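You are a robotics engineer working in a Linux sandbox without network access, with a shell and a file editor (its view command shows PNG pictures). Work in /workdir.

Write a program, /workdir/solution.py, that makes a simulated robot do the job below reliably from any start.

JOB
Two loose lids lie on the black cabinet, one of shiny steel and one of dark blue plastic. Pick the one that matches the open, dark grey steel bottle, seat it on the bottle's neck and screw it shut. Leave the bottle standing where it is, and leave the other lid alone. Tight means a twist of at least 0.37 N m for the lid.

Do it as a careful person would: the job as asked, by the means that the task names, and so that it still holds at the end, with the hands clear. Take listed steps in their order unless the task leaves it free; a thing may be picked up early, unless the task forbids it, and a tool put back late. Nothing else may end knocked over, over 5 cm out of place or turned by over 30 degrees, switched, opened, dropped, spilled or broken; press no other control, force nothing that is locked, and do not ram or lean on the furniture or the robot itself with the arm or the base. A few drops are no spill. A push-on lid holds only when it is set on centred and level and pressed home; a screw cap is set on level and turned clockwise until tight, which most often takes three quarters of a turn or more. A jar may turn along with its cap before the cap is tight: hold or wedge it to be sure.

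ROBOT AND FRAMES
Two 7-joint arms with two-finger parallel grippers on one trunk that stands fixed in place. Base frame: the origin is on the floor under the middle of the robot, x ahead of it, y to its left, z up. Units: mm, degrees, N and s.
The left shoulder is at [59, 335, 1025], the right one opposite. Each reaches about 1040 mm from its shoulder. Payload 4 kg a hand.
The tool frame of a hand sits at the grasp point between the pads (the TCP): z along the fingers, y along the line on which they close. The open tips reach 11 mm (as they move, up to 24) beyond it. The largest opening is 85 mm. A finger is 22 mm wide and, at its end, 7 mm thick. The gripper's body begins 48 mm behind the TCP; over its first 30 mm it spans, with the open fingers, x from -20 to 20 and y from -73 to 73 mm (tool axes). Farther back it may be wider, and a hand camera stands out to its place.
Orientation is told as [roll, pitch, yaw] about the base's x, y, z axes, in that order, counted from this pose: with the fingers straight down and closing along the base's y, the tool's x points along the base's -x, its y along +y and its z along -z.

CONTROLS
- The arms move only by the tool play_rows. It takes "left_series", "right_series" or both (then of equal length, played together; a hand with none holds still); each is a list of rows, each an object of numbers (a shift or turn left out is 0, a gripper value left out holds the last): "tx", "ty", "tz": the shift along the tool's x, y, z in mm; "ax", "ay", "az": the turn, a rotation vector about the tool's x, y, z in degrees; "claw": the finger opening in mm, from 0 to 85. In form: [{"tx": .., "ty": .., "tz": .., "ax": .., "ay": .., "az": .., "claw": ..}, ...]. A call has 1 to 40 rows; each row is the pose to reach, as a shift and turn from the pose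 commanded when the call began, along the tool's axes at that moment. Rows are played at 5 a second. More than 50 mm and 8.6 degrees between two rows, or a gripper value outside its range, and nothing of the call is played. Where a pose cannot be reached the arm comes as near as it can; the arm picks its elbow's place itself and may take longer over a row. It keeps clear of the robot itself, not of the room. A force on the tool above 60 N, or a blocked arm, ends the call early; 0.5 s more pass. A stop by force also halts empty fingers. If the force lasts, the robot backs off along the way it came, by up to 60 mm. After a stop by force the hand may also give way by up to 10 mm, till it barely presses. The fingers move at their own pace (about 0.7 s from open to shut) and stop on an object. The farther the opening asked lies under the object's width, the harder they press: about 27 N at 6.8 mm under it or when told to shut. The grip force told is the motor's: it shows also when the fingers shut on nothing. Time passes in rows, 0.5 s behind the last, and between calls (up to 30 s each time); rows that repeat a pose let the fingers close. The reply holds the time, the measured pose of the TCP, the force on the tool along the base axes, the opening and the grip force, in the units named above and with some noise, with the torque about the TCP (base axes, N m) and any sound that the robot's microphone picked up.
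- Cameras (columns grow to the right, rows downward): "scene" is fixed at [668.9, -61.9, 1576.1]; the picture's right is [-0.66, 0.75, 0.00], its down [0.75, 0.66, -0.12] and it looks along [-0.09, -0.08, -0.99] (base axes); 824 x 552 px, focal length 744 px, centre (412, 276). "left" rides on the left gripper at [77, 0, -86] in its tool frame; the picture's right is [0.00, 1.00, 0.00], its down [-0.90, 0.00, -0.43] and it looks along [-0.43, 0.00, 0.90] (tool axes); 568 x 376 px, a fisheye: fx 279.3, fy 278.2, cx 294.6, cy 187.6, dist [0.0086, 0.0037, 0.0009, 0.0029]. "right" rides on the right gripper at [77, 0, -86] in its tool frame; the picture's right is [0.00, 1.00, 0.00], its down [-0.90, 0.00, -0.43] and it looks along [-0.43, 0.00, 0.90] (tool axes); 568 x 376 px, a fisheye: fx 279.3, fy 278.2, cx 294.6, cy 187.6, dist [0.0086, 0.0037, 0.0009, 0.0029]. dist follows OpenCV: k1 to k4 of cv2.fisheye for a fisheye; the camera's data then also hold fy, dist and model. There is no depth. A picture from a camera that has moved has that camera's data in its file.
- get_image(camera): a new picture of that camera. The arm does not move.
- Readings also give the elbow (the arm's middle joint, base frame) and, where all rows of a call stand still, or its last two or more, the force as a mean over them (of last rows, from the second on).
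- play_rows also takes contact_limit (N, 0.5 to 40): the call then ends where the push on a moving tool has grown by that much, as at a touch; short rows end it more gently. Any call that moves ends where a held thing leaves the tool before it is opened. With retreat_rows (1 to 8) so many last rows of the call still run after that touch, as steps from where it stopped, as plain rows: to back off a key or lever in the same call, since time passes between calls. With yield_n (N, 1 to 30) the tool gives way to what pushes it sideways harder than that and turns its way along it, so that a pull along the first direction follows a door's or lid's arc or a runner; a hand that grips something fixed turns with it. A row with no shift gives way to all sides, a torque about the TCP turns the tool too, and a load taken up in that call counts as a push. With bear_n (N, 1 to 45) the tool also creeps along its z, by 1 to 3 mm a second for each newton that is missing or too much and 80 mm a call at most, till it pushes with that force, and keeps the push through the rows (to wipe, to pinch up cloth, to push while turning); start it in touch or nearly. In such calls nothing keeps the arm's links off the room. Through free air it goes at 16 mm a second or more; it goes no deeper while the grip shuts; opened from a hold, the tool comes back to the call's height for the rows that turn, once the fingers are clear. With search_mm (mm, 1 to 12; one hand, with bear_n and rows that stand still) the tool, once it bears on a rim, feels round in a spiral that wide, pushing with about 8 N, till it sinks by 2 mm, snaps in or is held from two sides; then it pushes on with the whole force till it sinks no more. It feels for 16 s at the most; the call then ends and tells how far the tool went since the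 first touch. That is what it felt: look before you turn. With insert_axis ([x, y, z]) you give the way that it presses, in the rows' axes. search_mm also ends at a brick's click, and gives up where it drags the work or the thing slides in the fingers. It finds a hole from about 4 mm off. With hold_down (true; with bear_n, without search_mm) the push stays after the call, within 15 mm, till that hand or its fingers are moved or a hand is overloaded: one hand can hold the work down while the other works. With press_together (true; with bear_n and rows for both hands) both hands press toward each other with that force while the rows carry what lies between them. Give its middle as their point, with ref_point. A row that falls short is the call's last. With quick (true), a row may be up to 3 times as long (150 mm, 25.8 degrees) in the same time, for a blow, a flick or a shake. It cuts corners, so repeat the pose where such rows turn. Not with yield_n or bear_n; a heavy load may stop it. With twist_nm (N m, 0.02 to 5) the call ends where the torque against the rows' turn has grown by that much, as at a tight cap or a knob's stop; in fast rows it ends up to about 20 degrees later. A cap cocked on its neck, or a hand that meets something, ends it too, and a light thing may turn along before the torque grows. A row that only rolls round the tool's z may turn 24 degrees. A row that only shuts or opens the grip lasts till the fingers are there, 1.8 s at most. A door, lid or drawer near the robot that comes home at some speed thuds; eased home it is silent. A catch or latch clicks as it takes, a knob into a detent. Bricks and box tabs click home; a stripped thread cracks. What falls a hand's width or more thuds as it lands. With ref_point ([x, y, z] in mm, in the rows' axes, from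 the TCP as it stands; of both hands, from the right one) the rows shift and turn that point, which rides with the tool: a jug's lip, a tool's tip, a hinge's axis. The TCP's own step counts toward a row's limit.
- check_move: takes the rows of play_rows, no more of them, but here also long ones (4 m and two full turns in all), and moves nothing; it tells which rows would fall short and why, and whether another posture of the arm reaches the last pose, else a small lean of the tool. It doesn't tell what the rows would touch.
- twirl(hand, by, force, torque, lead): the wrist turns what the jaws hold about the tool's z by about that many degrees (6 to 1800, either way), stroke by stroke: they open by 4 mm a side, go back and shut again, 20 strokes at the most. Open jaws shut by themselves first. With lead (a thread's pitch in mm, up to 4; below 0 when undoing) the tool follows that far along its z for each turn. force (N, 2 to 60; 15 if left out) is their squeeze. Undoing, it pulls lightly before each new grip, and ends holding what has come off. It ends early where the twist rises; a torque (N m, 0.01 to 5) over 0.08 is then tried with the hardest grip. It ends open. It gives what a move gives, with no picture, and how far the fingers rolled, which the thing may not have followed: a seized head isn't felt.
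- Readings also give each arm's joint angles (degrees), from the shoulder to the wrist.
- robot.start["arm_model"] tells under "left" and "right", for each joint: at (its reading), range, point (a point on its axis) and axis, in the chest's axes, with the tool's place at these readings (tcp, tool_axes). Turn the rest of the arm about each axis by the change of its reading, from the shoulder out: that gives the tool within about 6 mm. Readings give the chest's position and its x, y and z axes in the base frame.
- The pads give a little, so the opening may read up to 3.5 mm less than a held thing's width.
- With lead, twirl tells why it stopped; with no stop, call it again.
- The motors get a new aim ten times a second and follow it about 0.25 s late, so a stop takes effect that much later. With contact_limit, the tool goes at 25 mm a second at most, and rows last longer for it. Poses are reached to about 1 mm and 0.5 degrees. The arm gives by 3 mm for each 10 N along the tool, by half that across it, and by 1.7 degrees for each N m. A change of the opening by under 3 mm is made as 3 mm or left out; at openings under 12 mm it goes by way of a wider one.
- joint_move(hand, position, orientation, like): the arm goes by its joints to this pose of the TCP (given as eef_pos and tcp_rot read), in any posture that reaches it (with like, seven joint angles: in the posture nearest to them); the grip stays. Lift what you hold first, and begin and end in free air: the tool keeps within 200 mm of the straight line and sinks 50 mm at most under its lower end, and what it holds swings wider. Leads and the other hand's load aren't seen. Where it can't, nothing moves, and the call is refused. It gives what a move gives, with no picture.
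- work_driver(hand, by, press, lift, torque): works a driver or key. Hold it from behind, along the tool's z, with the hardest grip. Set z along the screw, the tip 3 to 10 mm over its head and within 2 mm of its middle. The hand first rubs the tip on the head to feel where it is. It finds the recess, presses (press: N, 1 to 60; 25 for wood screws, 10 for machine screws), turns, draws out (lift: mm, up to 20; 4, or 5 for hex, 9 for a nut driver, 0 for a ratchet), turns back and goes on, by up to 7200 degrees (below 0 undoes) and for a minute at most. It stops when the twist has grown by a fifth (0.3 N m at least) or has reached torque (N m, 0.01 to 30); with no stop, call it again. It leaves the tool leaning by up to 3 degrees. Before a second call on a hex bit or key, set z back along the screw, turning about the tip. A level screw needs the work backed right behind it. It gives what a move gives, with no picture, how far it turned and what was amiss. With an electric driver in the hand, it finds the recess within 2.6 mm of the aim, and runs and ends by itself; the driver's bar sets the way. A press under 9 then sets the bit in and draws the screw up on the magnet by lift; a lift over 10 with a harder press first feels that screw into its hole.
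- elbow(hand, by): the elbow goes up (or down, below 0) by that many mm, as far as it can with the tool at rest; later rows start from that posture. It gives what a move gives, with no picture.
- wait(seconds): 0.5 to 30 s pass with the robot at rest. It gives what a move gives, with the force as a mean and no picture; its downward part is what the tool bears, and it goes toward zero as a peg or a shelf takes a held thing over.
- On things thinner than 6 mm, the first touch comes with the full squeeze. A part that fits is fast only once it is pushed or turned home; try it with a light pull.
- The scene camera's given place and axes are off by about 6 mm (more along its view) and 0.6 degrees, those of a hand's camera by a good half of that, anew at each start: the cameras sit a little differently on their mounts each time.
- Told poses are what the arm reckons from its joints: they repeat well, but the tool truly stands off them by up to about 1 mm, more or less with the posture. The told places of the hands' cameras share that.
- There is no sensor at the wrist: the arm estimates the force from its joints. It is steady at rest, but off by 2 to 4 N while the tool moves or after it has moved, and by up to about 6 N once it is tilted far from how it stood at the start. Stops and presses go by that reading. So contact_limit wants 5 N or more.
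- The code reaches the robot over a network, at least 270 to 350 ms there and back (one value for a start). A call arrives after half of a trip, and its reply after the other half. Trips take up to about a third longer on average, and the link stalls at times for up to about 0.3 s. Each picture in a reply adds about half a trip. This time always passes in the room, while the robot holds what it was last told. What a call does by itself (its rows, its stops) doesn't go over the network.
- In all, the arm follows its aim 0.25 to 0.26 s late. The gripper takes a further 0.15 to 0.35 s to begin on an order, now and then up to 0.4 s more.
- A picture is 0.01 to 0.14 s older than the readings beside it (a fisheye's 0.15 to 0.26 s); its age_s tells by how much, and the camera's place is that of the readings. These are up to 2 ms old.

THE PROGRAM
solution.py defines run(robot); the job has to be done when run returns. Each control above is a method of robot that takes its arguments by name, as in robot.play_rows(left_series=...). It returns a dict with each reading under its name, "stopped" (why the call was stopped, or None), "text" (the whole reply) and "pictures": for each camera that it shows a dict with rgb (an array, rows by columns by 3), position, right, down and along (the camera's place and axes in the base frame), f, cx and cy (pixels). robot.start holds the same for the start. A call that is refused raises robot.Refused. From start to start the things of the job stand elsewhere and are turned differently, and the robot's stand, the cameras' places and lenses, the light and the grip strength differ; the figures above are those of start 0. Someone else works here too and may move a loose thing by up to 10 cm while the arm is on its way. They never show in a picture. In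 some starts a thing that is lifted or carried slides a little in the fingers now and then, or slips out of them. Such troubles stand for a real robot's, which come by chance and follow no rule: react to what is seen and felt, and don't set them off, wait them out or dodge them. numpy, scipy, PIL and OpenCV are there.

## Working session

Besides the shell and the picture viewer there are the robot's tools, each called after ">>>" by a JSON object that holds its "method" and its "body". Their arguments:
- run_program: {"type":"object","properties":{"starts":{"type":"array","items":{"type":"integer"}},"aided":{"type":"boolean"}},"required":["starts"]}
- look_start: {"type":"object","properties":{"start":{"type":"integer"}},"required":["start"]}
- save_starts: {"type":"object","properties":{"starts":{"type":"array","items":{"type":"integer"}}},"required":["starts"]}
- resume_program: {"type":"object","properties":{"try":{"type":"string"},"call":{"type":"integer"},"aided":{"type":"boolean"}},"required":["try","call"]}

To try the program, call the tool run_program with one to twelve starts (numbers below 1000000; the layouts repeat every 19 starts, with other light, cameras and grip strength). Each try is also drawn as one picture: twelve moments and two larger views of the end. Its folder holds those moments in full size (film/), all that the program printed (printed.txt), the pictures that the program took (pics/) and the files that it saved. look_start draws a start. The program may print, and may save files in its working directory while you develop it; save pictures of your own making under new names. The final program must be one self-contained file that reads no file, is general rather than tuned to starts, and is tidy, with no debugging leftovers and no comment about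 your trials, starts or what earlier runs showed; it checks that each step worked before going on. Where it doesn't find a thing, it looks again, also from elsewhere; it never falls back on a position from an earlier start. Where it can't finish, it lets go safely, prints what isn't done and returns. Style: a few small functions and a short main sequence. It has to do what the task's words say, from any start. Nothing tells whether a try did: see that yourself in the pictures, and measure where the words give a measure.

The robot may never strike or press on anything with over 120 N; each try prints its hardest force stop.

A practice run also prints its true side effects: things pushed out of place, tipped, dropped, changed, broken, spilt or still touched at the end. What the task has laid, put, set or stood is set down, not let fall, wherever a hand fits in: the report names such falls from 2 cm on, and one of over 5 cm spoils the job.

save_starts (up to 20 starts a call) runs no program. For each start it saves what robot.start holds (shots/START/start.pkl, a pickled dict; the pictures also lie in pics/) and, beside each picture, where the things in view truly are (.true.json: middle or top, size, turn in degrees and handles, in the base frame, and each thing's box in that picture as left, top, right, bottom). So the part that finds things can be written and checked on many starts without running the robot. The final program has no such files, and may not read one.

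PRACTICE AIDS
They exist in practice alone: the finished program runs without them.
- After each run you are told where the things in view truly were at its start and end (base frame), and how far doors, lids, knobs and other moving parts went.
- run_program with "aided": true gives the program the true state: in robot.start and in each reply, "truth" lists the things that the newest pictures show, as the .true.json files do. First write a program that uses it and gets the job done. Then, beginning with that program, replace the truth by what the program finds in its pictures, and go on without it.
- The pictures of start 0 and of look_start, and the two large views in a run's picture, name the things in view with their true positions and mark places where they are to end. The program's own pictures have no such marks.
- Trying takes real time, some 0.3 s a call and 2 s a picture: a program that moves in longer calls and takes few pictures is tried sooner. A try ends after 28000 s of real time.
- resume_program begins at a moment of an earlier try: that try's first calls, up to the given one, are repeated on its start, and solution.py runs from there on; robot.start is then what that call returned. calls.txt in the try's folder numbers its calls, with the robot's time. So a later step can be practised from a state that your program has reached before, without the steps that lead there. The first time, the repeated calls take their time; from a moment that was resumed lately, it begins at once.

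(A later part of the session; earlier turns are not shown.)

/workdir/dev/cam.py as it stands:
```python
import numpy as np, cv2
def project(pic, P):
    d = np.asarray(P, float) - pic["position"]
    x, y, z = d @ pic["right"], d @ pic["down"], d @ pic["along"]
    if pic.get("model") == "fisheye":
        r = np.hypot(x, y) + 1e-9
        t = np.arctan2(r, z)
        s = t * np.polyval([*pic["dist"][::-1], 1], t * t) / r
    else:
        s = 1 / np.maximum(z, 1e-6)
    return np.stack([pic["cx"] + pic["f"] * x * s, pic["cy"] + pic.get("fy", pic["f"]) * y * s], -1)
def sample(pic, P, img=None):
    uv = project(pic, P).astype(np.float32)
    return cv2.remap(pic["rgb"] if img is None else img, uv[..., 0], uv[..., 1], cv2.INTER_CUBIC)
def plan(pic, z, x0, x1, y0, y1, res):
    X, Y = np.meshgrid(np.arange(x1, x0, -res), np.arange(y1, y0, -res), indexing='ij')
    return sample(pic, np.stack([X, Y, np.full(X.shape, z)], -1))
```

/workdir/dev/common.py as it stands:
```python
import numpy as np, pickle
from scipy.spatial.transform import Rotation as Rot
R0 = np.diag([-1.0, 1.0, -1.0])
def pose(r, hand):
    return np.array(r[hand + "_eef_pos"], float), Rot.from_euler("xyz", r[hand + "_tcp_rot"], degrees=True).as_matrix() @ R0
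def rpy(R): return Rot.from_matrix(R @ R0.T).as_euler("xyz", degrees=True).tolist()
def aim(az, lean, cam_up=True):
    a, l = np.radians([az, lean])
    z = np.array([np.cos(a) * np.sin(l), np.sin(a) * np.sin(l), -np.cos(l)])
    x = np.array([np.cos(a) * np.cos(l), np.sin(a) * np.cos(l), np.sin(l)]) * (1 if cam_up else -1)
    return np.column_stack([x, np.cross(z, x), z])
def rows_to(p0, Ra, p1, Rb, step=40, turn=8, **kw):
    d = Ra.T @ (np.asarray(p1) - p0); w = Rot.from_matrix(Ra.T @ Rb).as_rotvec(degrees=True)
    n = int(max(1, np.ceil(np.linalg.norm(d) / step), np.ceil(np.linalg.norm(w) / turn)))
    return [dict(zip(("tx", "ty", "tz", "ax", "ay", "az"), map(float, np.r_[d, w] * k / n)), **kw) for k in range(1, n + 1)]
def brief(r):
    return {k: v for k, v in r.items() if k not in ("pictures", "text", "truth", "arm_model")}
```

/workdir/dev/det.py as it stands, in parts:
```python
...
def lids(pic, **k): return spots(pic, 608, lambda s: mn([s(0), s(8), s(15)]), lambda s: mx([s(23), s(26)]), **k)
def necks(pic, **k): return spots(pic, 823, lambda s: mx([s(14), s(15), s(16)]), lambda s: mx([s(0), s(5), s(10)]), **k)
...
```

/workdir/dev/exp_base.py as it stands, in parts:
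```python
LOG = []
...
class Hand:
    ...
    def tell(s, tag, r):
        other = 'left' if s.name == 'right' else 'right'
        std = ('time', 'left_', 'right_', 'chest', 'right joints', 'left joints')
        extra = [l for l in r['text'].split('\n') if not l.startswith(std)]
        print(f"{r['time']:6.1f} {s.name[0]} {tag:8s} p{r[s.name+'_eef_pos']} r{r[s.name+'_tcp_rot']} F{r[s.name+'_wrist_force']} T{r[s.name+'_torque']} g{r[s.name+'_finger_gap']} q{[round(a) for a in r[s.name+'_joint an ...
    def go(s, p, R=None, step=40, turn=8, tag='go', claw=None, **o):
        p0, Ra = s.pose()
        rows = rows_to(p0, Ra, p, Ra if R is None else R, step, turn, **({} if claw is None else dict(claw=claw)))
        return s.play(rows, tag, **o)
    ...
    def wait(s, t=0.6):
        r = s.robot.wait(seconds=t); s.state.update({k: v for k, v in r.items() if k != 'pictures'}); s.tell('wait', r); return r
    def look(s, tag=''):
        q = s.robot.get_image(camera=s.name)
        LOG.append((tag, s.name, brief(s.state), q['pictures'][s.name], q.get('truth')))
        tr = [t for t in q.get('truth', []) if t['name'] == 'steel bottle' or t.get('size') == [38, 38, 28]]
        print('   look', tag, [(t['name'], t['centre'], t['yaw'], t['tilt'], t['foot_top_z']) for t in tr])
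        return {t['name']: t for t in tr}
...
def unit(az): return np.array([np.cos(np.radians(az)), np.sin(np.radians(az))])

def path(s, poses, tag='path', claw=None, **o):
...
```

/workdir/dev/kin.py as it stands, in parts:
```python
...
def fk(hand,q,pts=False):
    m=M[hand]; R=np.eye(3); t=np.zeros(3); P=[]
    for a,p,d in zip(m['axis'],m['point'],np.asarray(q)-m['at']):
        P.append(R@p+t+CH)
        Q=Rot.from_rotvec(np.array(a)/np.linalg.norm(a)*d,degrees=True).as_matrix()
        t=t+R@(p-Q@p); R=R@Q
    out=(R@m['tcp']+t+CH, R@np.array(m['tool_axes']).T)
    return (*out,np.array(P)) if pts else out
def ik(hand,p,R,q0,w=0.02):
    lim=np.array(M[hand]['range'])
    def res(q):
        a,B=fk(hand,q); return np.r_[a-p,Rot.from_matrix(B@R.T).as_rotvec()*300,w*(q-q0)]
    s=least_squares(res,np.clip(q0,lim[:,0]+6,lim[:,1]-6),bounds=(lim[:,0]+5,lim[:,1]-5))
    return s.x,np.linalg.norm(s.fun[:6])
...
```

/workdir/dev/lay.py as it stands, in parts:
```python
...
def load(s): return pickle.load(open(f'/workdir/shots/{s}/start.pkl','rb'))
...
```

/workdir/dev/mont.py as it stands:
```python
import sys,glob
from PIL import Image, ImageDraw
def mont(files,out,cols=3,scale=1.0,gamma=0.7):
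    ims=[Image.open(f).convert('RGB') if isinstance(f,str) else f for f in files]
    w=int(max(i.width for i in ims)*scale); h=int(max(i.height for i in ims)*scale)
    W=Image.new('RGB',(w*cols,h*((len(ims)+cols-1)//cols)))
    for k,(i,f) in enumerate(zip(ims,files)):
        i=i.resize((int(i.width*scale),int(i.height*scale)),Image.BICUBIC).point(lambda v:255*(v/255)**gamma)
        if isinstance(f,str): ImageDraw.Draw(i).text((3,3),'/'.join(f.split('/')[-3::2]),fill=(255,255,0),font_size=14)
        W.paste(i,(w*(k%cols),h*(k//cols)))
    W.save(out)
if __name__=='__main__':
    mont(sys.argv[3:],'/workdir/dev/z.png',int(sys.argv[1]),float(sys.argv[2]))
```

```bash
cd /workdir; for d in runs/008_start*; do echo == $d; head -c 1800 $d/printed.txt; echo; grep GRIP $d/printed.txt; done | cut -c1-260 | head -70
```

```text
== runs/008_start1
   3.1 l go       p[380.3, 339.8, 1060.4] r[0.0, 0.0, -0.1] F[-0.3, -0.5, 0.6] T[0.24, -0.05, 0.0] g0.0 q[-58, 7, -62, 100, 6, 76, 175] | F[-0.4, -1.0, 0.4] T[0.14, -0.19, 0.11] 
   4.5 l wait     p[380.3, 339.8, 1060.4] r[0.0, 0.0, -0.1] F[-0.3, -0.5, 0.8] T[0.24, -0.05, 0.0] g0.0 q[-58, 7, -61, 100, 6, 76, 175] | F[-0.5, -1.0, 0.3] T[0.14, -0.19, 0.12] 
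GRIP 28.9
   7.2 r go       p[517.0, -352.7, 998.7] r[0.2, -0.3, -57.9] F[-0.1, -1.3, 0.9] T[0.09, -0.08, 0.24] g0.0 q[37, 70, 119, 89, -68, 118, -175] | F[-0.3, -0.1, 0.9] T[0.17, -0.08, 0.05] ['right hand out of reach, approached as far as the arm can: row 9 (row 9: j
   8.7 r wait     p[516.9, -352.8, 998.9] r[0.2, -0.2, -58.2] F[1.2, -0.1, -0.2] T[-0.08, 0.08, 0.27] g0.0 q[37, 69, 119, 89, -68, 118, -175] | F[-0.3, -0.1, 0.8] T[0.18, -0.07, 0.06] 
GRIP 28.1
  10.2 r go       p[516.5, -354.5, 999.0] r[0.2, -0.2, -58.6] F[-0.5, 0.0, 0.4] T[-0.26, -0.15, 0.27] g85.3 q[37, 69, 119, 89, -67, 117, -176] | F[-0.3, -0.1, 0.9] T[0.17, -0.08, 0.06] ['right hand out of reach, approached as far as the arm can: row 1 (row 1: 
  11.2 r go       p[515.6, -354.0, 997.9] r[0.2, -0.2, -58.6] F[0.1, -0.2, 0.0] T[-0.16, 0.1, 0.15] g85.3 q[37, 70, 119, 89, -67, 117, -175] | F[-0.3, -0.1, 0.9] T[0.18, -0.08, 0.04] ['right hand out of reach, approached as far as the arm can: row 1 (row 1: jo
   look survey [('steel bottle', [760.0, -177.0, 701.0], -141.0, 0, [580.0, 823.0])]
  12.8 r go       p[514.7, -353.5, 998.0] r[0.9, -0.3, -59.1] F[0.1, -1.5, -0.3] T[0.08, -0.09, 0.18] g85.3 q[37, 69, 120, 90, -68,
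GRIP 28.9
GRIP 28.1
== runs/008_start11
   2.8 r go       p[379.1, -340.6, 1060.2] r[-0.2, -0.1, 0.0] F[-0.1, 1.0, 2.0] T[-0.2, -0.13, -0.07] g0.0 q[-59, 6, -62, 101, 6, 76, 175] | F[0.7, 1.1, 0.0] T[-0.17, 0.1, 0.1] 
   4.2 r wait     p[379.4, -340.5, 1060.2] r[-0.2, -0.1, 0.0] F[-0.2, 1.1, 2.0] T[-0.21, -0.14, -0.07] g0.0 q[-58, 7, -62, 101, 6, 76, 175] | F[0.6, 1.0, -0.1] T[-0.17, 0.1, 0.1] 
GRIP 35.6
   7.1 l go       p[481.8, 249.0, 1007.1] r[0.2, -0.2, -69.7] F[0.0, 1.3, 0.1] T[-0.05, 0.23, 0.02] g0.0 q[-26, 71, -119, 90, 69, 117, 175] | F[0.3, 0.6, 0.4] T[-0.17, 0.02, -0.11] ['left hand out of reach, approached as far as the arm can: row 10 (row 10: joi
   8.5 l wait     p[481.5, 248.8, 1007.4] r[0.2, -0.1, -69.7] F[-0.1, 1.6, 0.1] T[-0.11, 0.25, 0.04] g0.0 q[-26, 71, -119, 90, 69, 117, 175] | F[0.2, 0.7, 0.1] T[-0.2, -0.01, -0.11] 
GRIP 35.1
  10.0 l go       p[481.0, 248.4, 1007.3] r[0.2, -0.1, -70.1] F[-0.8, 0.3, 0.8] T[0.09, 0.17, 0.02] g85.2 q[-26, 71, -119, 90, 68, 117, 175] | F[0.1, 0.5, 0.4] T[-0.17, -0.02, -0.11] ['left hand out of reach, approached as far as the arm can: row 1 (row 1: joi
  11.0 l go       p[481.2, 248.2, 1006.3] r[0.2, -0.1, -70.1] F[-0.5, 0.9, -0.3] T[0.02, 0.22, 0.01] g85.2 q[-26, 71, -119, 90, 69, 117, 175] | F[0.4, 0.5, 0.3] T[-0.16, 0.02, -0.11] ['left hand out of reach, approached as far as the arm can: row 1 (row 1: joi
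   look survey [('steel bottle', [777.0, 130.0, 701.0], 166.0, 0, [580.0, 823.0])]
  12.6 l go       p[479.7, 247.1, 1006.2] r[0.7, 0.1, -70.6] F[1.1, 1.2, 0.3] T[0.01, 0.45, -0.05] g85.2 q[-26, 71, -119, 91, 69, 117, 175] | 
GRIP 35.6
GRIP 35.1
== runs/008_start12
   2.7 r go       p[379.8, -340.1, 1059.9] r[0.0, 0.0, -0.2] F[-2.0, 0.8, 1.3] T[-0.02, -0.28, 0.05] g0.0 q[-58, 7, -62, 100, 6, 76, 175] | F[0.7, 0.7, -0.1] T[-0.01, 0.06, -0.07] 
   4.2 r wait     p[379.9, -340.0, 1059.9] r[0.0, 0.1, -0.2] F[-2.0, 0.7, 1.2] T[-0.03, -0.29, 0.02] g0.0 q[-58, 7, -62, 100, 6, 76, 175] | F[0.6, 0.6, -0.1] T[0.0, 0.05, -0.06] 
GRIP 19.8
   6.8 l go       p[540.4, 317.1, 992.3] r[0.0, -0.2, -53.2] F[1.4, 1.8, 1.0] T[-0.39, 0.18, 0.05] g0.0 q[-32, 74, -117, 82, 76, 118, 175] | F[-2.1, 1.0, 1.2] T[-0.07, -0.33, 0.02] ['left hand out of reach, approached as far as the arm can: row 8 (row 8: joint
   8.2 l wait     p[540.0, 316.5, 992.4] r[0.0, -0.1, -53.3] F[1.4, 1.7, 0.9] T[-0.38, 0.18, 0.03] g0.0 q[-31, 73, -116, 82, 76, 118, 175] | F[-2.1, 1.0, 1.3] T[-0.05, -0.33, 0.04] 
GRIP 21.7
   9.8 l go       p[539.7, 316.0, 991.4] r[0.5, -0.1, -53.8] F[1.5, 0.5, 0.9] T[-0.41, 0.17, -0.02] g85.1 q[-31, 73, -116, 82, 76, 117, 175] | F[-2.0, 0.9, 1.2] T[-0.06, -0.28, 0.04] ['left hand out of reach, approached as far as the arm can: row 1 (row 1: joi
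  10.8 l go       p[538.2, 314.4, 991.4] r[0.5, -0.1, -54.3] F[2.2, 2.4, 0.9] T[-0.6, 0.33, 0.01] g85.1 q[-31, 73, -116, 83, 76, 117, 176] | F[-2.0, 1.0, 1.3] T[-0.07, -0.31, 0.04] ['left hand out of reach, approached as far as the arm can: row 1 (row 1: joint
   look survey [('steel bottle', [651.0, 91.0, 701.0], 122.0, 0, [580.0, 823.0])]
  12.4 l go       p[536.7, 311.9, 990.3] r[1.0, 0.0, -54.8] F[2.7, 2.7, 1.2] T[-0.53, 0.27, 0.06] g85.1 q[-31, 73, -116, 84, 76, 117, 175] | F[-2.
GRIP 19.8
GRIP 21.7
== runs/008_start9
   2.4 r go       p[379.8, -339.7, 1059.7] r[0.1, -0.1, 0.2] F[1.6, 0.5, 1.2] T[0.05, 0.53, -0.01] g0.0 q[-67, 11, -75, 100, 11, 77, 170] | F[-0.6, 0.4, 0.4] T[-0.22, -0.01, 0.02] 
   3.8 r wait     p[380.2, -339.5, 1059.8] r[0.0, 0.1, 0.2] F[1.2, 1.1, 0.0] T[0.03, 0.45, -0.03] g0.0 q[-67, 11, -75, 100, 11, 77, 169] | F[-0.5, 0.2, 0.5] T[-0.18, 0.0, 0.02] 
GRIP 25.9
   6.8 l go       p[504.2, 198.0, 996.8] r[0.2, -0.3, -70.7] F[-0.1, 1.1, -0.5] T[-0.13, 0.16, 0.07] g0.0 q[-18, 73, -117, 85, 73, 117, 175] | F[-0.5, 2.3, 0.8] T[-0.25, 0.12, -0.01] ['left hand out of reach, approached as far as the arm can: row 10 (row 10: j
   8.2 l wait     p[504.0, 197.8, 996.9] r[0.2, -0.1, -70.7] F[0.3, 1.1, -0.5] T[-0.15, 0.2, 0.06] g0.0 q[-18, 73, -117, 85, 73, 117, 175] | F[-0.6, 2.2, 1.0] T[-0.25, 0.11, -0.01] 
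GRIP 26.3
   9.8 l go       p[502.9, 197.3, 996.6] r[0.2, -0.2, -71.1] F[-0.1, 0.7, 0.2] T[-0.11, 0.18, -0.1] g84.9 q[-18, 73, -117, 85, 73, 117, 175] | F[-0.3, 2.2, 0.8] T[-0.24, 0.16, -0.01] ['left hand out of reach, approached as far as the arm can: row 1 (row 1: joi
  10.8 l go       p[502.6, 196.2, 996.6] r[0.6, -0.4, -71.7] F[0.9, 0.9, -0.7] T[-0.12, 0.36, -0.11] g84.9 q[-18, 73, -117, 86, 73, 117, 176] | F[-0.5, 2.3, 0.8] T[-0.26, 0.12, 0.0] ['left hand out of reach, approached as far as the arm can: row 1 (row 1: join
   look survey [('steel bottle', [668.0, -49.0, 701.0], 157.0, 0, [580.0, 823.0])]
  12.4 l go       p[501.6, 196.0, 995.6] r[0.9, 0.0, -71.7] F[0.4, 0.9, 1.2] T[-0.03, 0.15, -0.19] g84.9 q[-18, 72, -117, 86, 73, 117, 175] |
GRIP 25.9
GRIP 26.3
```

```bash
cd /workdir; cat dev/kin.py dev/lay.py; python3 - <<'E'
import pickle
for s in range(19):
    d=pickle.load(open(f'shots/{s}/start.pkl','rb'))
    print(s,d['left_eef_pos'],d['left_tcp_rot'],[round(a) for a in d['left_joint angles']],d['right_eef_pos'],[round(a) for a in d['right_joint angles']])
print(d['arm_model']['left'])
print(d['arm_model']['right'])
E
head -12 runs/003_start0/printed.txt | cut -c1-220
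```

```text
import sys; sys.path.insert(0,'/workdir/dev')
from common import *; from lay import *
from scipy.optimize import least_squares
M=load(0)['arm_model']; CH=np.array([0,0,1024.8])
def fk(hand,q,pts=False):
    m=M[hand]; R=np.eye(3); t=np.zeros(3); P=[]
    for a,p,d in zip(m['axis'],m['point'],np.asarray(q)-m['at']):
        P.append(R@p+t+CH)
        Q=Rot.from_rotvec(np.array(a)/np.linalg.norm(a)*d,degrees=True).as_matrix()
        t=t+R@(p-Q@p); R=R@Q
    out=(R@m['tcp']+t+CH, R@np.array(m['tool_axes']).T)
    return (*out,np.array(P)) if pts else out
def ik(hand,p,R,q0,w=0.02):
    lim=np.array(M[hand]['range'])
    def res(q):
        a,B=fk(hand,q); return np.r_[a-p,Rot.from_matrix(B@R.T).as_rotvec()*300,w*(q-q0)]
    s=least_squares(res,np.clip(q0,lim[:,0]+6,lim[:,1]-6),bounds=(lim[:,0]+5,lim[:,1]-5))
    return s.x,np.linalg.norm(s.fun[:6])
if __name__=='__main__':
    np.set_printoptions(precision=0,suppress=True,linewidth=200)
    for hand,b,az in [('left',(731,-56),-28),('left',(731,-56),-45),('left',(796,-175),-35),('left',(668,-79),-35),('right',(777,130),60),('right',(651,91),60),('right',(832,24),45),('right',(746,-30),45)]:
        for q0 in ([0,45,-30,110,30,-60,150],[0,45,30,110,-30,-60,-150],[0,45,-30,110,-30,-60,-150],[0,45,30,110,30,-60,150]):
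            q,e=ik(hand,np.r_[b,740],aim(az,68,False),np.array(q0,float))
            print(hand,b,az,q,round(e,1),fk(hand,q,True)[2][3])
import json,pickle,numpy as np
def load(s): return pickle.load(open(f'/workdir/shots/{s}/start.pkl','rb'))
def things(s):
    out=[]
    for c in ['scene','left','right']:
        out+=json.load(open(f'/workdir/shots/{s}/pics/000_{c}.true.json'))['things']
    return out
def bottle(s): return np.array([t for t in things(s) if t['name']=='steel bottle'][0]['centre'][:2])
def shift(s):
    ref={'leather camera bag':(598,223),'build plate':(548,-618),'camera bag strap':(525,154),'filament printer power switch':(520,-449),'air conditioner louver':(945,280),'print head':(716,-573)}
    for t in things(s):
        if t['name'] in ref: return np.array(t['centre'][:2])-ref[t['name']]
0 [513.7, 178.0, 1010.1] [0.1, 0.0, 0.0] [-7, 31, -43, 80, 21, 77, 144] [493.0, -227.6, 1014.4] [-20, 29, -53, 86, 23, 76, 146]
1 [445.6, 114.2, 1050.9] [0.0, 0.0, 0.1] [5, 22, -36, 82, 13, 80, 139] [518.8, -352.3, 999.8] [37, 33, 66, 88, -30, 78, -148]
2 [556.2, 289.8, 965.0] [0.0, 0.0, 0.1] [-22, 37, -46, 81, 27, 73, 154] [565.6, -230.5, 961.9] [-18, 43, -56, 78, 35, 77, 142]
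3 [428.7, 166.7, 1058.8] [0.0, 0.0, 0.0] [-2, 16, -34, 88, 9, 78, 147] [518.6, -162.1, 988.8] [-4, 33, -40, 81, 21, 74, 142]
4 [506.7, 195.6, 1038.8] [0.0, -0.1, 0.0] [-11, 28, -45, 79, 20, 81, 146] [572.2, -256.2, 969.8] [-22, 44, -59, 76, 37, 80, 144]
5 [519.7, 158.5, 971.3] [0.0, 0.0, 0.1] [-4, 34, -40, 82, 22, 72, 141] [465.8, -279.0, 1023.3] [-41, 40, -85, 92, 40, 86, 134]
6 [461.4, 288.3, 1027.8] [0.1, 0.0, 0.0] [-32, 22, -53, 92, 18, 75, 156] [449.1, -99.1, 1064.2] [12, 22, -28, 78, 10, 82, 140]
7 [485.8, 241.5, 1005.1] [0.0, 0.1, -0.1] [-32, 43, -82, 89, 43, 86, 129] [486.5, -241.8, 1040.7] [-31, 36, -74, 84, 34, 86, 137]
8 [515.9, 170.5, 954.8] [0.0, 0.0, 0.1] [-5, 34, -40, 86, 23, 69, 141] [489.0, -236.2, 992.8] [-22, 30, -53, 90, 25, 73, 145]
9 [505.7, 199.0, 997.7] [-0.1, -0.1, 0.0] [-11, 30, -44, 85, 21, 74, 145] [508.2, -193.1, 1021.2] [-17, 34, -58, 81, 29, 81, 138]
10 [448.7, 101.3, 1031.9] [0.0, 0.0, 0.1] [10, 23, -31, 83, 12, 77, 139] [549.8, -336.1, 966.5] [36, 40, 66, 86, -37, 78, -147]
11 [482.4, 249.5, 1007.9] [-0.2, 0.0, 0.2] [-31, 34, -69, 90, 32, 79, 139] [512.5, -182.3, 1019.7] [-9, 30, -44, 80, 21, 78, 144]
12 [541.2, 317.2, 992.1] [0.0, 0.0, 0.1] [-21, 31, -37, 82, 19, 74, 163] [427.5, -169.1, 1061.3] [-6, 17, -40, 88, 11, 79, 145]
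13 [521.0, 155.7, 1008.0] [0.0, 0.0, 0.0] [-1, 31, -36, 78, 18, 77, 144] [576.2, -248.2, 955.7] [-20, 45, -58, 77, 38, 78, 143]
14 [513.7, 178.2, 990.6] [0.0, -0.1, 0.0] [-6, 31, -41, 83, 21, 73, 144] [498.3, -217.8, 1002.9] [-24, 36, -66, 86, 33, 79, 136]
15 [528.2, 126.4, 980.1] [0.0, 0.0, 0.0] [2, 36, -39, 77, 22, 75, 139] [494.9, -312.4, 1031.8] [-38, 33, -68, 86, 31, 82, 150]
16 [506.6, 195.0, 1044.3] [0.0, 0.1, -0.1] [-9, 28, -42, 78, 18, 81, 148] [492.2, -231.6, 1063.1] [-24, 29, -60, 80, 25, 85, 145]
17 [517.2, 167.0, 984.2] [0.0, 0.0, 0.0] [-7, 34, -45, 82, 24, 74, 140] [491.8, -231.5, 1023.3] [-20, 28, -52, 85, 22, 78, 147]
18 [443.3, 122.1, 1039.7] [0.0, 0.0, 0.1] [3, 22, -37, 85, 14, 78, 139] [555.0, -325.4, 978.0] [-34, 45, -69, 80, 42, 82, 146]
{'at': [3.08, 22.19, -36.96, 84.81, 13.47, 77.45, 139.04], 'range': [[-175.0, 175.0], [-126.0, 126.0], [-175.0, 175.0], [2.0, 145.0], [-175.0, 175.0], [-117.0, 117.0], [-175.0, 175.0]], 'point': [[60.0, 330.0, -128.4], [60.3, 335.4, 0.0], [140.0, 337.5, 194.8], [215.5, 328.3, 391.0], [365.4, 190.1, 347.3], [443.5, 122.3, 324.4], [443.5, 122.1, 156.9]], 'axis': [[0.0, 0.0, -1.0], [0.0538, 0.9986, 0.0], [0.3771, -0.0203, 0.9259], [0.5989, 0.768, -0.2271], [0.7378, -0.6393, -0.2167], [0.655, 0.7557, 0.0004], [0.0007, -0.0001, -1.0]], 'slides': [False, False, False, False, False, False, False], 'tcp': [443.6, 122.1, 14.9], 'tool_axes': [[-1.0, -0.0007, -0.0007], [-0.0007, 1.0, -0.0001], [0.0007, -0.0001, -1.0]]}
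{'at': [-34.15, 45.11, -68.56, 80.23, 41.74, 82.21, 146.35], 'range': [[-175.0, 175.0], [-126.0, 126.0], [-175.0, 175.0], [2.0, 145.0], [-175.0, 175.0], [-117.0, 117.0], [-175.0, 175.0]], 'point': [[60.0, -330.0, -128.4], [57.0, -334.4, 0.0], [176.8, -423.4, 148.5], [297.9, -502.8, 301.1], [467.7, -384.1, 277.1], [555.0, -325.8, 262.8], [554.9, -325.7, 95.3]], 'axis': [[0.0, 0.0, 1.0], [0.5614, 0.8276, 0.0], [-0.5863, 0.3977, -0.7057], [-0.3385, 0.6712, 0.6595], [-0.8248, -0.5489, 0.1353], [-0.5541, 0.8325, -0.0002], [-0.0002, 0.0001, 1.0]], 'slides': [False, False, False, False, False, False, False], 'tcp': [555.0, -325.7, -46.7], 'tool_axes': [[-1.0, 0.0002, -0.0002], [0.0002, 1.0, -0.0001], [0.0002, -0.0001, -1.0]]}
   3.2 r go       p[492.9, -228.0, 1014.7] r[-0.1, 0.1, -90.1] F[1.3, -0.3, -0.5] T[0.07, 0.47, 0.18] g85.0/0.0 | F[0.5, -1.2, -0.5] T[0.15, 0.05, 0.03] 
   5.8 r go       p[493.0, -227.1, 1014.1] r[0.0, 0.0, -154.9] F[1.3, -0.3, 0.0] T[0.05, 0.4, 0.31] g85.0/0.0 | F[0.4, -1.2, -0.6] T[0.17, 0.05, 0.03] 
   7.9 r go       p[600.7, -60.4, 930.2] r[0.2, 39.9, -154.9] F[0.8, -0.8, 1.0] T[0.06, 0.35, 0.3] g60.5/0.1 | F[0.4, -1.1, -0.7] T[0.26, 0.02, 0.03] 
   9.3 r wait     p[600.4, -60.6, 929.9] r[0.2, 40.0, -154.8] F[1.0, -0.3, 0.7] T[-0.02, 0.32, 0.34] g60.5/0.0 | F[0.4, -1.2, -0.7] T[0.27, 0.01, 0.03] 
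   look far [('steel bottle', [731.0, -56.0, 701.0], -174.0, 0, [580.0, 823.0]), ('lid', [632.0, -4.0, 594.0], -45.0, 0, [580.0, 608.0])]
  11.7 r go       p[586.1, -12.0, 759.7] r[-0.1, 40.1, -170.3] F[2.0, 0.2, 1.6] T[0.12, 0.54, 0.19] g60.5/0.0 | F[0.7, -1.3, -0.8] T[0.27, -0.12, 0.03] 
  13.1 r go       p[585.2, -12.4, 660.3] r[0.0, 40.0, -169.9] F[1.7, 0.1, 0.5] T[0.19, 0.46, 0.29] g60.5/0.0 | F[0.4, -1.4, -1.4] T[0.29, -0.09, -0.04] 
  14.7 r wait     p[585.1, -12.8, 660.8] r[0.0, 39.9, -169.9] F[2.2, -0.3, 0.5] T[0.25, 0.52, 0.35] g60.5/0.1 | F[0.3, -1.4, -1.4] T[0.29, -0.1, -0.04] 
   look near [('steel bottle', [731.0, -56.0, 701.0], -174.0, 0, [580.0, 823.0]), ('lid', [632.0, -4.0, 594.0], -45.0, 0, [580.0, 608.0])]
  17.0 r go       p[625.8, -4.7, 607.8] r[0.0, 39.9, -169.9] F[0.9, -0.2, 1.5] T[0.04, 0.26, 0.37] g59.8/0.1 | F[0.3, -1.5, -1.3] T[0.32, -0.1, -0.03] 
  18.5 r wait     p[625.3, -4.5, 608.4] r[0.0, 39.9, -169.9] F[0.8, -0.2, 1.6] T[0.04, 0.24, 0.38] g59.8/0.1 | F[0.3, -1.4, -1.2] T[0.3, -0.11, -0.05] 
   look at [('steel bottle', [731.0, -56.0, 701.0], -174.0, 0, [580.0, 823.0]), ('lid', [632.0, -4.0, 594.0], -45.0, 0, [580.0, 608.0])]
```

```bash
cd /workdir; cat dev/room.py; python3 - <<'E'
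import sys; sys.path.insert(0,'dev')
from kin import *
np.set_printoptions(precision=0,suppress=True,linewidth=200)
for hand,side in(('left',1),('right',-1)):
    for p,az,l in (((480,120*side,1000),-15*side,25),((550,0,1000),-25*side,25),((450,200*side,1000),0,25)):
        for q0 in ([0,20,0,100,0,30,0],):
            q,e=ik(hand,np.array(p,float),aim(az,l),np.array(q0,float)); print(hand,p,az,l,q,round(e,1),fk(hand,q,True)[2][3])
E
```

```text
import sys; sys.path.insert(0,'/workdir/dev')
from common import *; from lay import *
LIDS={0:(632,-4),1:(649,14),2:(631,-51),3:(638,2),4:(668,38),5:(673,37),6:(638,13),7:(660,25),8:(628,-8),9:(687,49),10:(640,-60),11:(667,-17),12:(559,-9),13:(631,-6),14:(642,-62),15:(684,51),16:(676,37),17:(602,-20),18:(667,30)}
def grid(xs,ys,zs): return np.array([(x,y,z) for x in xs for y in ys for z in zs],float)
def handpts(gap):
    h=gap/2; tip=11+ (85-gap)*0.28; k=63+10*gap/85
    P=[grid((-11,11),(-h-7,h+7),np.linspace(-16,tip,4))]
    for t in np.linspace(0,1,4): P.append(grid((-14,14),(-(h+18+(k-h-18)*t),h+18+(k-h-18)*t),[-20-28*t]))
    P.append(grid((-20,20),np.linspace(-k,k,7),(-48,-63,-78)))
    a=np.linspace(0,2*np.pi,12,endpoint=False)
    for z in range(-90,-360,-20): r=38 if z>-150 else 47; P.append(np.c_[r*np.cos(a),r*np.sin(a),np.full(12,z)])
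    P.append(grid((55,77,100),(-22,0,22),(-80,-100,-120)))
    P.append(grid((50,70,88),(-47,-20,20,47),(-160,-195)))
    return np.vstack(P)
def box(P,c,size,yaw,z0,z1):
    u=np.array([np.cos(np.radians(yaw)),np.sin(np.radians(yaw))]); d=P[:,:2]-c
    q=np.c_[abs(d@u)-size[0]/2,abs(d@[-u[1],u[0]])-size[1]/2,abs(P[:,2]-(z0+z1)/2)-(z1-z0)/2]
    return (np.linalg.norm(np.maximum(q,0),axis=1)+np.minimum(q.max(1),0)).min()
S=np.array([(690,143,690),(689,100,662),(650,67,615),(579,47,585),(511,56,584),(444,96,584)],float)
STRAP=np.vstack([np.linspace(a,b,8) for a,b in zip(S,S[1:])])
def clear(P,sh,bottle=None):
    Q=P-np.r_[sh,0]
    d={'bag':min(box(Q,(598,223),(238,134),-43,580,735),box(Q,(598-20,223-21),(241,100),-43,735,826)),
       'strap':np.linalg.norm(Q[:,None]-STRAP,axis=2).min()-4,
       'table':box(Q,(648,-275-424),(600,600),45,0,722),
       'spray':min(box(Q,(842,-283),(98,60),155,580,760),box(Q,(865,-295),(115,32),155,760,845)),
       'alc':box(Q,(792,170),(68,54),-45,580,749)}
    if bottle is not None:
        r=np.interp(P[:,2],[580,700,792,823],[36,36,19,16]); d['bottle']=np.hypot(np.maximum(np.linalg.norm(P[:,:2]-bottle,axis=1)-r,-50),np.maximum(P[:,2]-823,0)).min()
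        d['bottle']=min(d['bottle'],(np.linalg.norm(P[:,:2]-bottle,axis=1)-r)[P[:,2]<823].min())
    k=min(d,key=d.get); return d[k],k
def holdclear(b,sh,az,lean=62,z=706):
    R=aim(az,lean,False); H=handpts(85)@R.T; c=np.r_[b,z]
    path=[c-t*R[:,2] for t in (0,30,60,90)]+[c-90*R[:,2]+[0,0,h] for h in (40,80)]
    return clear(np.vstack([H+p for p in path]),sh)
def pickclear(l,b,sh,az,lean=38):
    R=aim(az,lean); H=handpts(56)@R.T; c=np.r_[l,594]-18*R[:,2]
    return clear(np.vstack([H+c+[0,0,h] for h in range(0,240,30)]),sh,b)
if __name__=='__main__':
    A=range(-50,91,10)
    print('hold'.ljust(22),*[f'{a:4d}' for a in A])
    for s in range(19):
        b=bottle(s); print(f'{s:2d} {b[0]:4.0f} {b[1]:4.0f} L{np.degrees(np.arctan2(b[1]-335,b[0]-59)):3.0f} R{np.degrees(np.arctan2(b[1]+335,b[0]-59)):3.0f} ',*[f'{c:3.0f}{k[0]}' for c,k in (holdclear(b,shift(s),a) for a in A)])
    A=range(-40,101,10)
    print('pick'.ljust(10),*[f'{a:5d}' for a in A])
    for s in range(19):
        b=bottle(s); l=np.array(LIDS[s]); print(f'{s:2d} d={np.linalg.norm(b-l):4.0f} ',*[f'{c:3.0f}{k[:2]}' for c,k in (pickclear(l,b,shift(s),a) for a in A)])
left (480, 120, 1000) -15 25 [ 24.  10.  -8. 110.  14.  36. -26.] 0.0 [ 128.  305. 1439.]
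left (550, 0, 1000) -25 25 [ 33.  25.  -4.  89.  10.  42. -18.] 0.0 [ 209.  238. 1407.]
left (450, 200, 1000) 0 25 [ 17.   3. -10. 118.  19.  37. -40.] 0.0 [  84.  328. 1445.]
right (480, -120, 1000) 15 25 [ 24.  10.  -8. 110.  14.  36. -26.] 0.0 [ 128. -305. 1439.]
right (550, 0, 1000) 25 25 [ 33.  25.  -4.  89.  10.  42. -18.] 0.0 [ 209. -238. 1407.]
right (450, -200, 1000) 0 25 [ 17.   3. -10. 118.  19.  37. -40.] 0.0 [  84. -328. 1445.]
```

View /workdir/shots/9/pics/000_scene.png

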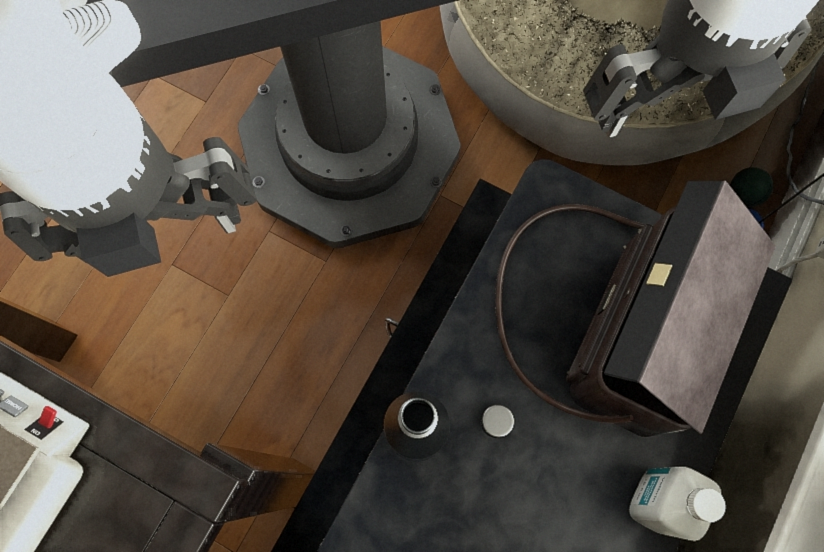

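```bash
cd /workdir; cat > dev/exp_survey.py <<'E'
CAM = np.array([77, 0, -86.])
def run(robot):
    import io, contextlib
    buf = io.StringIO()
    try:
        with contextlib.redirect_stdout(buf): main(robot)
    finally:
        pickle.dump(LOG, open('log.pkl', 'wb')); open('trace.txt', 'w').write(buf.getvalue())
def main(robot):
    st = dict(robot.start)
    pic = st['pictures']['scene']
    LOG.append(('scene', 'scene', brief(st), pic, st['truth']))
    b = np.array(necks(pic, centre=(720, -20), span=260)[0][1:], float); l = np.array(lids(pic, span=260)[0][1:], float)
    sn, hn = ('right', 'left') if b[1] < -80 else ('left', 'right')
    S, H = Hand(robot, sn, st), Hand(robot, hn, st)
    side = 1 if sn == 'left' else -1
    H.go([380, -side * 340, 1060], claw=0); H.wait(); print('GRIP', st[hn + '_gripper_force'])
    r = robot.joint_move(hand=sn, position=[480, 120 * side, 1000], orientation=rpy(aim(-15 * side, 25)), like=[24, 10, -8, 110, 14, 36, -26])
    st.update({k: v for k, v in r.items() if k != 'pictures'}); S.tell('joint', r)
    M = (b + l) / 2
    for dx, ys in ((-170, (1, 0, -1)), (-80, (-1, 0, 1)), (10, (1, 0, -1))):
        for k in ys:
            dy = 90 * k * side
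            R = aim(-side * 15, 25)
            S.go(np.r_[M + (dx, dy + side * 30), 1040] - R @ CAM, R); S.look('survey')
    own = np.degrees(np.arctan2(b[1] - side * 335, b[0] - 59))
    for da, back, h in ((-40, 30, 170), (0, 30, 170), (40, 30, 170), (0, 90, 170)):
        R = aim(own + da, 35)
        S.go(np.r_[b - back * unit(own + da), 823 + h] - R @ CAM, R); S.look('neck')
    R = aim(20, 30)
    S.go(np.r_[l - 40 * unit(20), 990] - R @ CAM, R); S.look('lid')
E
cat dev/common.py dev/exp_base.py dev/cam.py dev/det.py dev/exp_survey.py > solution.py; python3 -c "import solution"
```

```text
(no output)
```

>>> {"method": "run_program", "body": {"starts": [1,9,12], "aided": true}}

```text
start 1: the program ran to its end; ended at 44 s after 31 calls; force stops 0; side effects: none; picture: runs/009_start1/film.png
truly, at the start (base frame, mm): steel bottle middle [760.0, -177.0, 701.0], turned -141.0 degrees; filament printer power switch middle [520.0, -449.0, 741.0], turned to -0.0 degrees (shut 0.0, open 36.0); filament printer home button middle [498.0, -483.0, 737.0], slid to -0.0 (shut 0.0, open 2.0); print head middle [716.0, -573.0, 990.0], slid to 0.0 (shut 0.0, open 240.0); printer second feed tube middle [636.0, -615.0, 1096.0]; filament printer load button middle [476.0, -505.0, 737.0], slid to -0.0 (shut 0.0, open 2.0); filament printer unload button middle [454.0, -527.0, 737.0], slid to -0.0 (shut 0.0, open 2.0); leather camera bag flap middle [598.0, 223.0, 784.0], turned to 41.8 degrees (shut 0.0, open 120.0); filament printer file button middle [432.0, -549.0, 737.0], slid to -0.0 (shut 0.0, open 2.0); build plate middle [548.0, -618.0, 784.0], turned -135.0 degrees; heated bed middle [555.0, -625.0, 777.0], slid to 0.0 (shut 0.0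, open 170.0); filament printer print button middle [410.0, -571.0, 737.0], slid to -0.0 (shut 0.0, open 2.0); filament printer stop button middle [388.0, -593.0, 737.0], slid to -0.0 (shut 0.0, open 2.0); printer gantry middle [627.0, -735.0, 993.0], slid to 0.1 (shut 0.0, open 139.0); spray bottle trigger middle [869.0, -296.0, 800.0], turned to -0.0 degrees (shut 0.0, open 20.0); filament printer middle [594.0, -685.0, 1007.0], turned -135.0 degrees
truly, at the end (base frame, mm): steel bottle middle [760.0, -177.0, 701.0], turned -141.0 degrees; leather camera bag flap middle [598.0, 223.0, 784.0], turned to 41.8 degrees (shut 0.0, open 120.0); lid middle [650.0, 14.0, 594.0], turned -45.0 degrees; lid middle [792.0, 170.0, 741.0], turned -45.0 degrees; leather camera bag middle [598.0, 223.0, 655.0], turned -43.0 degrees; camera bag strap middle [525.0, 154.0, 604.0]; rubbing alcohol bottle middle [792.0, 170.0, 663.0], turned -45.0 degrees; lid middle [805.0, -114.0, 586.0], turned -45.0 degrees; top c piano key middle [374.0, 624.0, 803.0], turned to -0.0 degrees (shut 0.0, open 3.0); upper b piano key middle [354.0, 636.0, 803.0], turned to -0.0 degrees (shut 0.0, open 3.0); earbud middle [539.0, 578.0, 779.0], turned -73.0 degrees; upper a piano key middle [331.0, 648.0, 802.0], turned to -0.0 degrees (shut 0.0, open 3.0); spray bottle trigger middle [869.0, -296.0, 800.0], turned to -0.0 degrees (shut 0.0, open 20.0); earbud middle [511.0, 605.0, 779.0], turned -59.0 degrees; upper a sharp piano key middle [370.0, 670.0, 806.0], turned to -0.0 degrees (shut 0.0, open 3.0); spray bottle middle [842.0, -283.0, 712.0], turned 155.0 degrees
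truly, parts that move: filament printer power switch turns from 0 (shut) to 36 (open) degrees: -0 at the start, -0 to -0 on the way, -0 at the end; filament printer home button slides from 0 (shut) to 2 (open) mm: -0 at the start, -0 to -0 on the way, -0 at the end; print head slides from 0 (shut) to 240 (open) mm: 0 at the start, 0 to 0 on the way, 0 at the end; filament printer load button slides from 0 (shut) to 2 (open) mm: -0 at the start, -0 to -0 on the way, -0 at the end; filament printer unload button slides from 0 (shut) to 2 (open) mm: -0 at the start, -0 to -0 on the way, -0 at the end; leather camera bag flap turns from 0 (shut) to 120 (open) degrees: 41.8 at the start, 41.8 to 41.8 on the way, 41.8 at the end; filament printer file button slides from 0 (shut) to 2 (open) mm: -0 at the start, -0 to -0 on the way, -0 at the end; heated bed slides from 0 (shut) to 170 (open) mm: 0 at the start, 0 to 0 on the way, 0 at the end

start 9: the program ran to its end; ended at 45 s after 31 calls; force stops 0; side effects: none; picture: runs/009_start9/film.png
truly, at the start (base frame, mm): steel bottle middle [668.0, -49.0, 701.0], turned 157.0 degrees; leather camera bag flap middle [633.0, 258.0, 784.0], turned to 41.8 degrees (shut 0.0, open 120.0); filament printer power switch middle [555.0, -413.0, 741.0], turned to -0.0 degrees (shut 0.0, open 36.0); leather camera bag middle [633.0, 258.0, 655.0], turned -43.0 degrees; filament printer home button middle [533.0, -448.0, 737.0], slid to -0.0 (shut 0.0, open 2.0); filament printer load button middle [511.0, -470.0, 737.0], slid to -0.0 (shut 0.0, open 2.0); camera bag strap middle [560.0, 189.0, 604.0]; lid middle [827.0, 205.0, 741.0], turned -45.0 degrees; filament printer unload button middle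 [490.0, -492.0, 737.0], slid to -0.0 (shut 0.0, open 2.0); print head middle [751.0, -537.0, 990.0], slid to 0.0 (shut 0.0, open 240.0); printer second feed tube middle [671.0, -580.0, 1096.0]; filament printer file button middle [468.0, -514.0, 737.0], slid to -0.0 (shut 0.0, open 2.0); printer feed tube middle [682.0, -583.0, 1125.0]; filament printer print button middle [446.0, -536.0, 737.0], slid to -0.0 (shut 0.0, open 2.0)
truly, at the end (base frame, mm): steel bottle middle [668.0, -49.0, 701.0], turned 157.0 degrees; leather camera bag flap middle [633.0, 258.0, 784.0], turned to 41.8 degrees (shut 0.0, open 120.0); lid middle [684.0, 48.0, 594.0], turned -45.0 degrees; lid middle [827.0, 205.0, 741.0], turned -45.0 degrees; leather camera bag middle [633.0, 258.0, 655.0], turned -43.0 degrees; camera bag strap middle [560.0, 189.0, 604.0]; rubbing alcohol bottle middle [827.0, 205.0, 663.0], turned -45.0 degrees; filament printer power switch middle [555.0, -413.0, 741.0], turned to -0.0 degrees (shut 0.0, open 36.0); filament printer load button middle [511.0, -470.0, 737.0], slid to -0.0 (shut 0.0, open 2.0); filament printer unload button middle [490.0, -492.0, 737.0], slid to -0.0 (shut 0.0, open 2.0); filament printer home button middle [533.0, -448.0, 737.0], slid to -0.0 (shut 0.0, open 2.0); lid middle [840.0, -79.0, 586.0], turned -45.0 degrees; filament printer file button middle [468.0, -514.0, 737.0], slid to -0.0 (shut 0.0, open 2.0); printer second feed tube middle [671.0, -580.0, 1096.0]; filament printer print button middle [446.0, -536.0, 737.0], slid to -0.0 (shut 0.0, open 2.0); filament printer stop button middle [424.0, -558.0, 737.0], slid to -0.0 (shut 0.0, open 2.0)
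truly, parts that move: leather camera bag flap turns from 0 (shut) to 120 (open) degrees: 41.8 at the start, 41.8 to 41.8 on the way, 41.8 at the end; filament printer power switch turns from 0 (shut) to 36 (open) degrees: -0 at the start, -0 to -0 on the way, -0 at the end; filament printer home button slides from 0 (shut) to 2 (open) mm: -0 at the start, -0 to -0 on the way, -0 at the end; filament printer load button slides from 0 (shut) to 2 (open) mm: -0 at the start, -0 to -0 on the way, -0 at the end; filament printer unload button slides from 0 (shut) to 2 (open) mm: -0 at the start, -0 to -0 on the way, -0 at the end; print head slides from 0 (shut) to 240 (open) mm: 0 at the start, 0 to 0 on the way, 0 at the end; filament printer file button slides from 0 (shut) to 2 (open) mm: -0 at the start, -0 to -0 on the way, -0 at the end; filament printer print button slides from 0 (shut) to 2 (open) mm: -0 at the start, -0 to -0 on the way, -0 at the end

start 12: the program ran to its end; ended at 46 s after 31 calls; force stops 0; side effects: none; picture: runs/009_start12/film.png
truly, at the start (base frame, mm): steel bottle middle [651.0, 91.0, 701.0], turned 122.0 degrees; leather camera bag flap middle [562.0, 258.0, 784.0], turned to 41.8 degrees (shut 0.0, open 120.0); lid middle [757.0, 205.0, 741.0], turned -45.0 degrees; leather camera bag middle [562.0, 258.0, 655.0], turned -43.0 degrees; earbud middle [503.0, 614.0, 779.0], turned -73.0 degrees; air conditioner louver middle [910.0, 315.0, 1055.0], slid to 0.0 (shut 0.0, open 30.0); earbud middle [475.0, 641.0, 779.0], turned -59.0 degrees; filament printer power switch middle [484.0, -413.0, 741.0], turned to -0.0 degrees (shut 0.0, open 36.0); camera bag strap middle [489.0, 189.0, 604.0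]; rubbing alcohol bottle middle [757.0, 205.0, 663.0], turned -45.0 degrees; filament printer home button middle [463.0, -448.0, 737.0], slid to -0.0 (shut 0.0, open 2.0); top c piano key middle [338.0, 659.0, 803.0], turned to -0.0 degrees (shut 0.0, open 3.0); filament printer load button middle [441.0, -470.0, 737.0], slid to -0.0 (shut 0.0, open 2.0); printer second feed tube middle [600.0, -580.0, 1096.0]
truly, at the end (base frame, mm): steel bottle middle [651.0, 91.0, 701.0], turned 122.0 degrees; lid middle [556.0, -10.0, 594.0], turned -45.0 degrees; leather camera bag flap middle [562.0, 258.0, 784.0], turned to 41.8 degrees (shut 0.0, open 120.0); printer second feed tube middle [600.0, -580.0, 1096.0]; printer feed tube middle [611.0, -583.0, 1125.0]; filament printer power switch middle [484.0, -413.0, 741.0], turned to -0.0 degrees (shut 0.0, open 36.0); filament printer home button middle [463.0, -448.0, 737.0], slid to -0.0 (shut 0.0, open 2.0); camera bag strap middle [489.0, 189.0, 604.0]; filament printer load button middle [441.0, -470.0, 737.0], slid to -0.0 (shut 0.0, open 2.0); filament printer unload button middle [419.0, -492.0, 737.0], slid to -0.0 (shut 0.0, open 2.0); printer print head cable middle [633.0, -594.0, 1130.0]; print head middle [680.0, -537.0, 990.0], slid to 0.0 (shut 0.0, open 240.0); filament printer file button middle [397.0, -514.0, 737.0], slid to -0.0 (shut 0.0, open 2.0); lid middle [711.0, -137.0, 586.0], turned -45.0 degrees; leather camera bag middle [562.0, 258.0, 655.0], turned -43.0 degrees; lid middle [757.0, 205.0, 741.0], turned -45.0 degrees
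truly, parts that move: leather camera bag flap turns from 0 (shut) to 120 (open) degrees: 41.8 at the start, 41.8 to 41.8 on the way, 41.8 at the end; air conditioner louver slides from 0 (shut) to 30 (open) mm: 0 at the start, 0 to 0 on the way, 0 at the end; filament printer power switch turns from 0 (shut) to 36 (open) degrees: -0 at the start, -0 to -0 on the way, -0 at the end; filament printer home button slides from 0 (shut) to 2 (open) mm: -0 at the start, -0 to -0 on the way, -0 at the end; top c piano key turns from 0 (shut) to 3 (open) degrees: -0 at the start, -0 to -0 on the way, -0 at the end; filament printer load button slides from 0 (shut) to 2 (open) mm: -0 at the start, -0 to -0 on the way, -0 at the end; filament printer unload button slides from 0 (shut) to 2 (open) mm: -0 at the start, -0 to -0 on the way, -0 at the end; print head slides from 0 (shut) to 240 (open) mm: 0 at the start, 0 to 0 on the way, 0 at the end
```

```bash
cd /workdir; head -6 runs/009_start9/trace.txt | cut -c1-200; grep -h reach runs/009*/trace.txt | cut -c1-330; ls runs/009_start9/pics | head -30 | tr '\n' ' '; python3 dev/mont.py 3 0.7 $(ls runs/009_start9/pics/*.png | sed -n '1p;3p;5p;9p;11p;14p')
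```

```text
   2.5 r go       p[379.9, -339.7, 1059.4] r[0.0, 0.0, 0.2] F[0.7, 0.4, 0.0] T[0.08, 0.41, -0.01] g0.0 q[-67, 11, -75, 100, 11, 77, 170] | F[-0.4, -0.9, 0.4] T[0.18, 0.12, -0.02] 
   3.9 r wait     p[380.2, -339.8, 1059.5] r[0.0, 0.1, 0.2] F[0.6, 0.4, 0.0] T[0.07, 0.39, 0.0] g0.0 q[-67, 11, -75, 100, 11, 77, 169] | F[-0.5, -0.9, 0.2] T[0.18, 0.1, -0.02] 
GRIP 26.1
  13.6 l joint    p[479.8, 119.8, 1000.3] r[-0.2, 25.0, 164.8] F[-0.7, 0.2, 1.0] T[0.01, 0.13, -0.07] g85.2 q[24, 10, -7, 110, 14, 36, -26] | F[0.3, 0.4, -0.2] T[-0.04, 0.27, 0.01] 
  14.8 l go       p[476.6, 127.5, 928.8] r[0.2, 24.9, 165.1] F[-1.3, -1.7, 1.2] T[0.03, -0.06, 0.08] g85.2 q[26, 16, -4, 119, 20, 22, -32] | F[-0.4, 0.7, -0.4] T[-0.08, 0.17, 0.02] 
   look survey [('steel bottle', [668.0, -49.0, 701.0], 157.0, 0, [580.0, 823.0]), ('lid', [684.0, 48.0, 594.0], -45.0, 0, [580.0, 608.0])]
000_left.json 000_left.png 000_right.json 000_right.png 000_scene.json 000_scene.png 006_left.json 006_left.png 008_left.json 008_left.png 011_left.json 011_left.png 013_left.json 013_left.png 015_left.json 015_left.png 018_left.json 018_left.png 020_left.json 020_left.png 022_left.json 022_left.png 025_left.json 025_left.png 027_left.json 027_left.png 030_left.json 030_left.png 032_left.json 032_left.png 
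```

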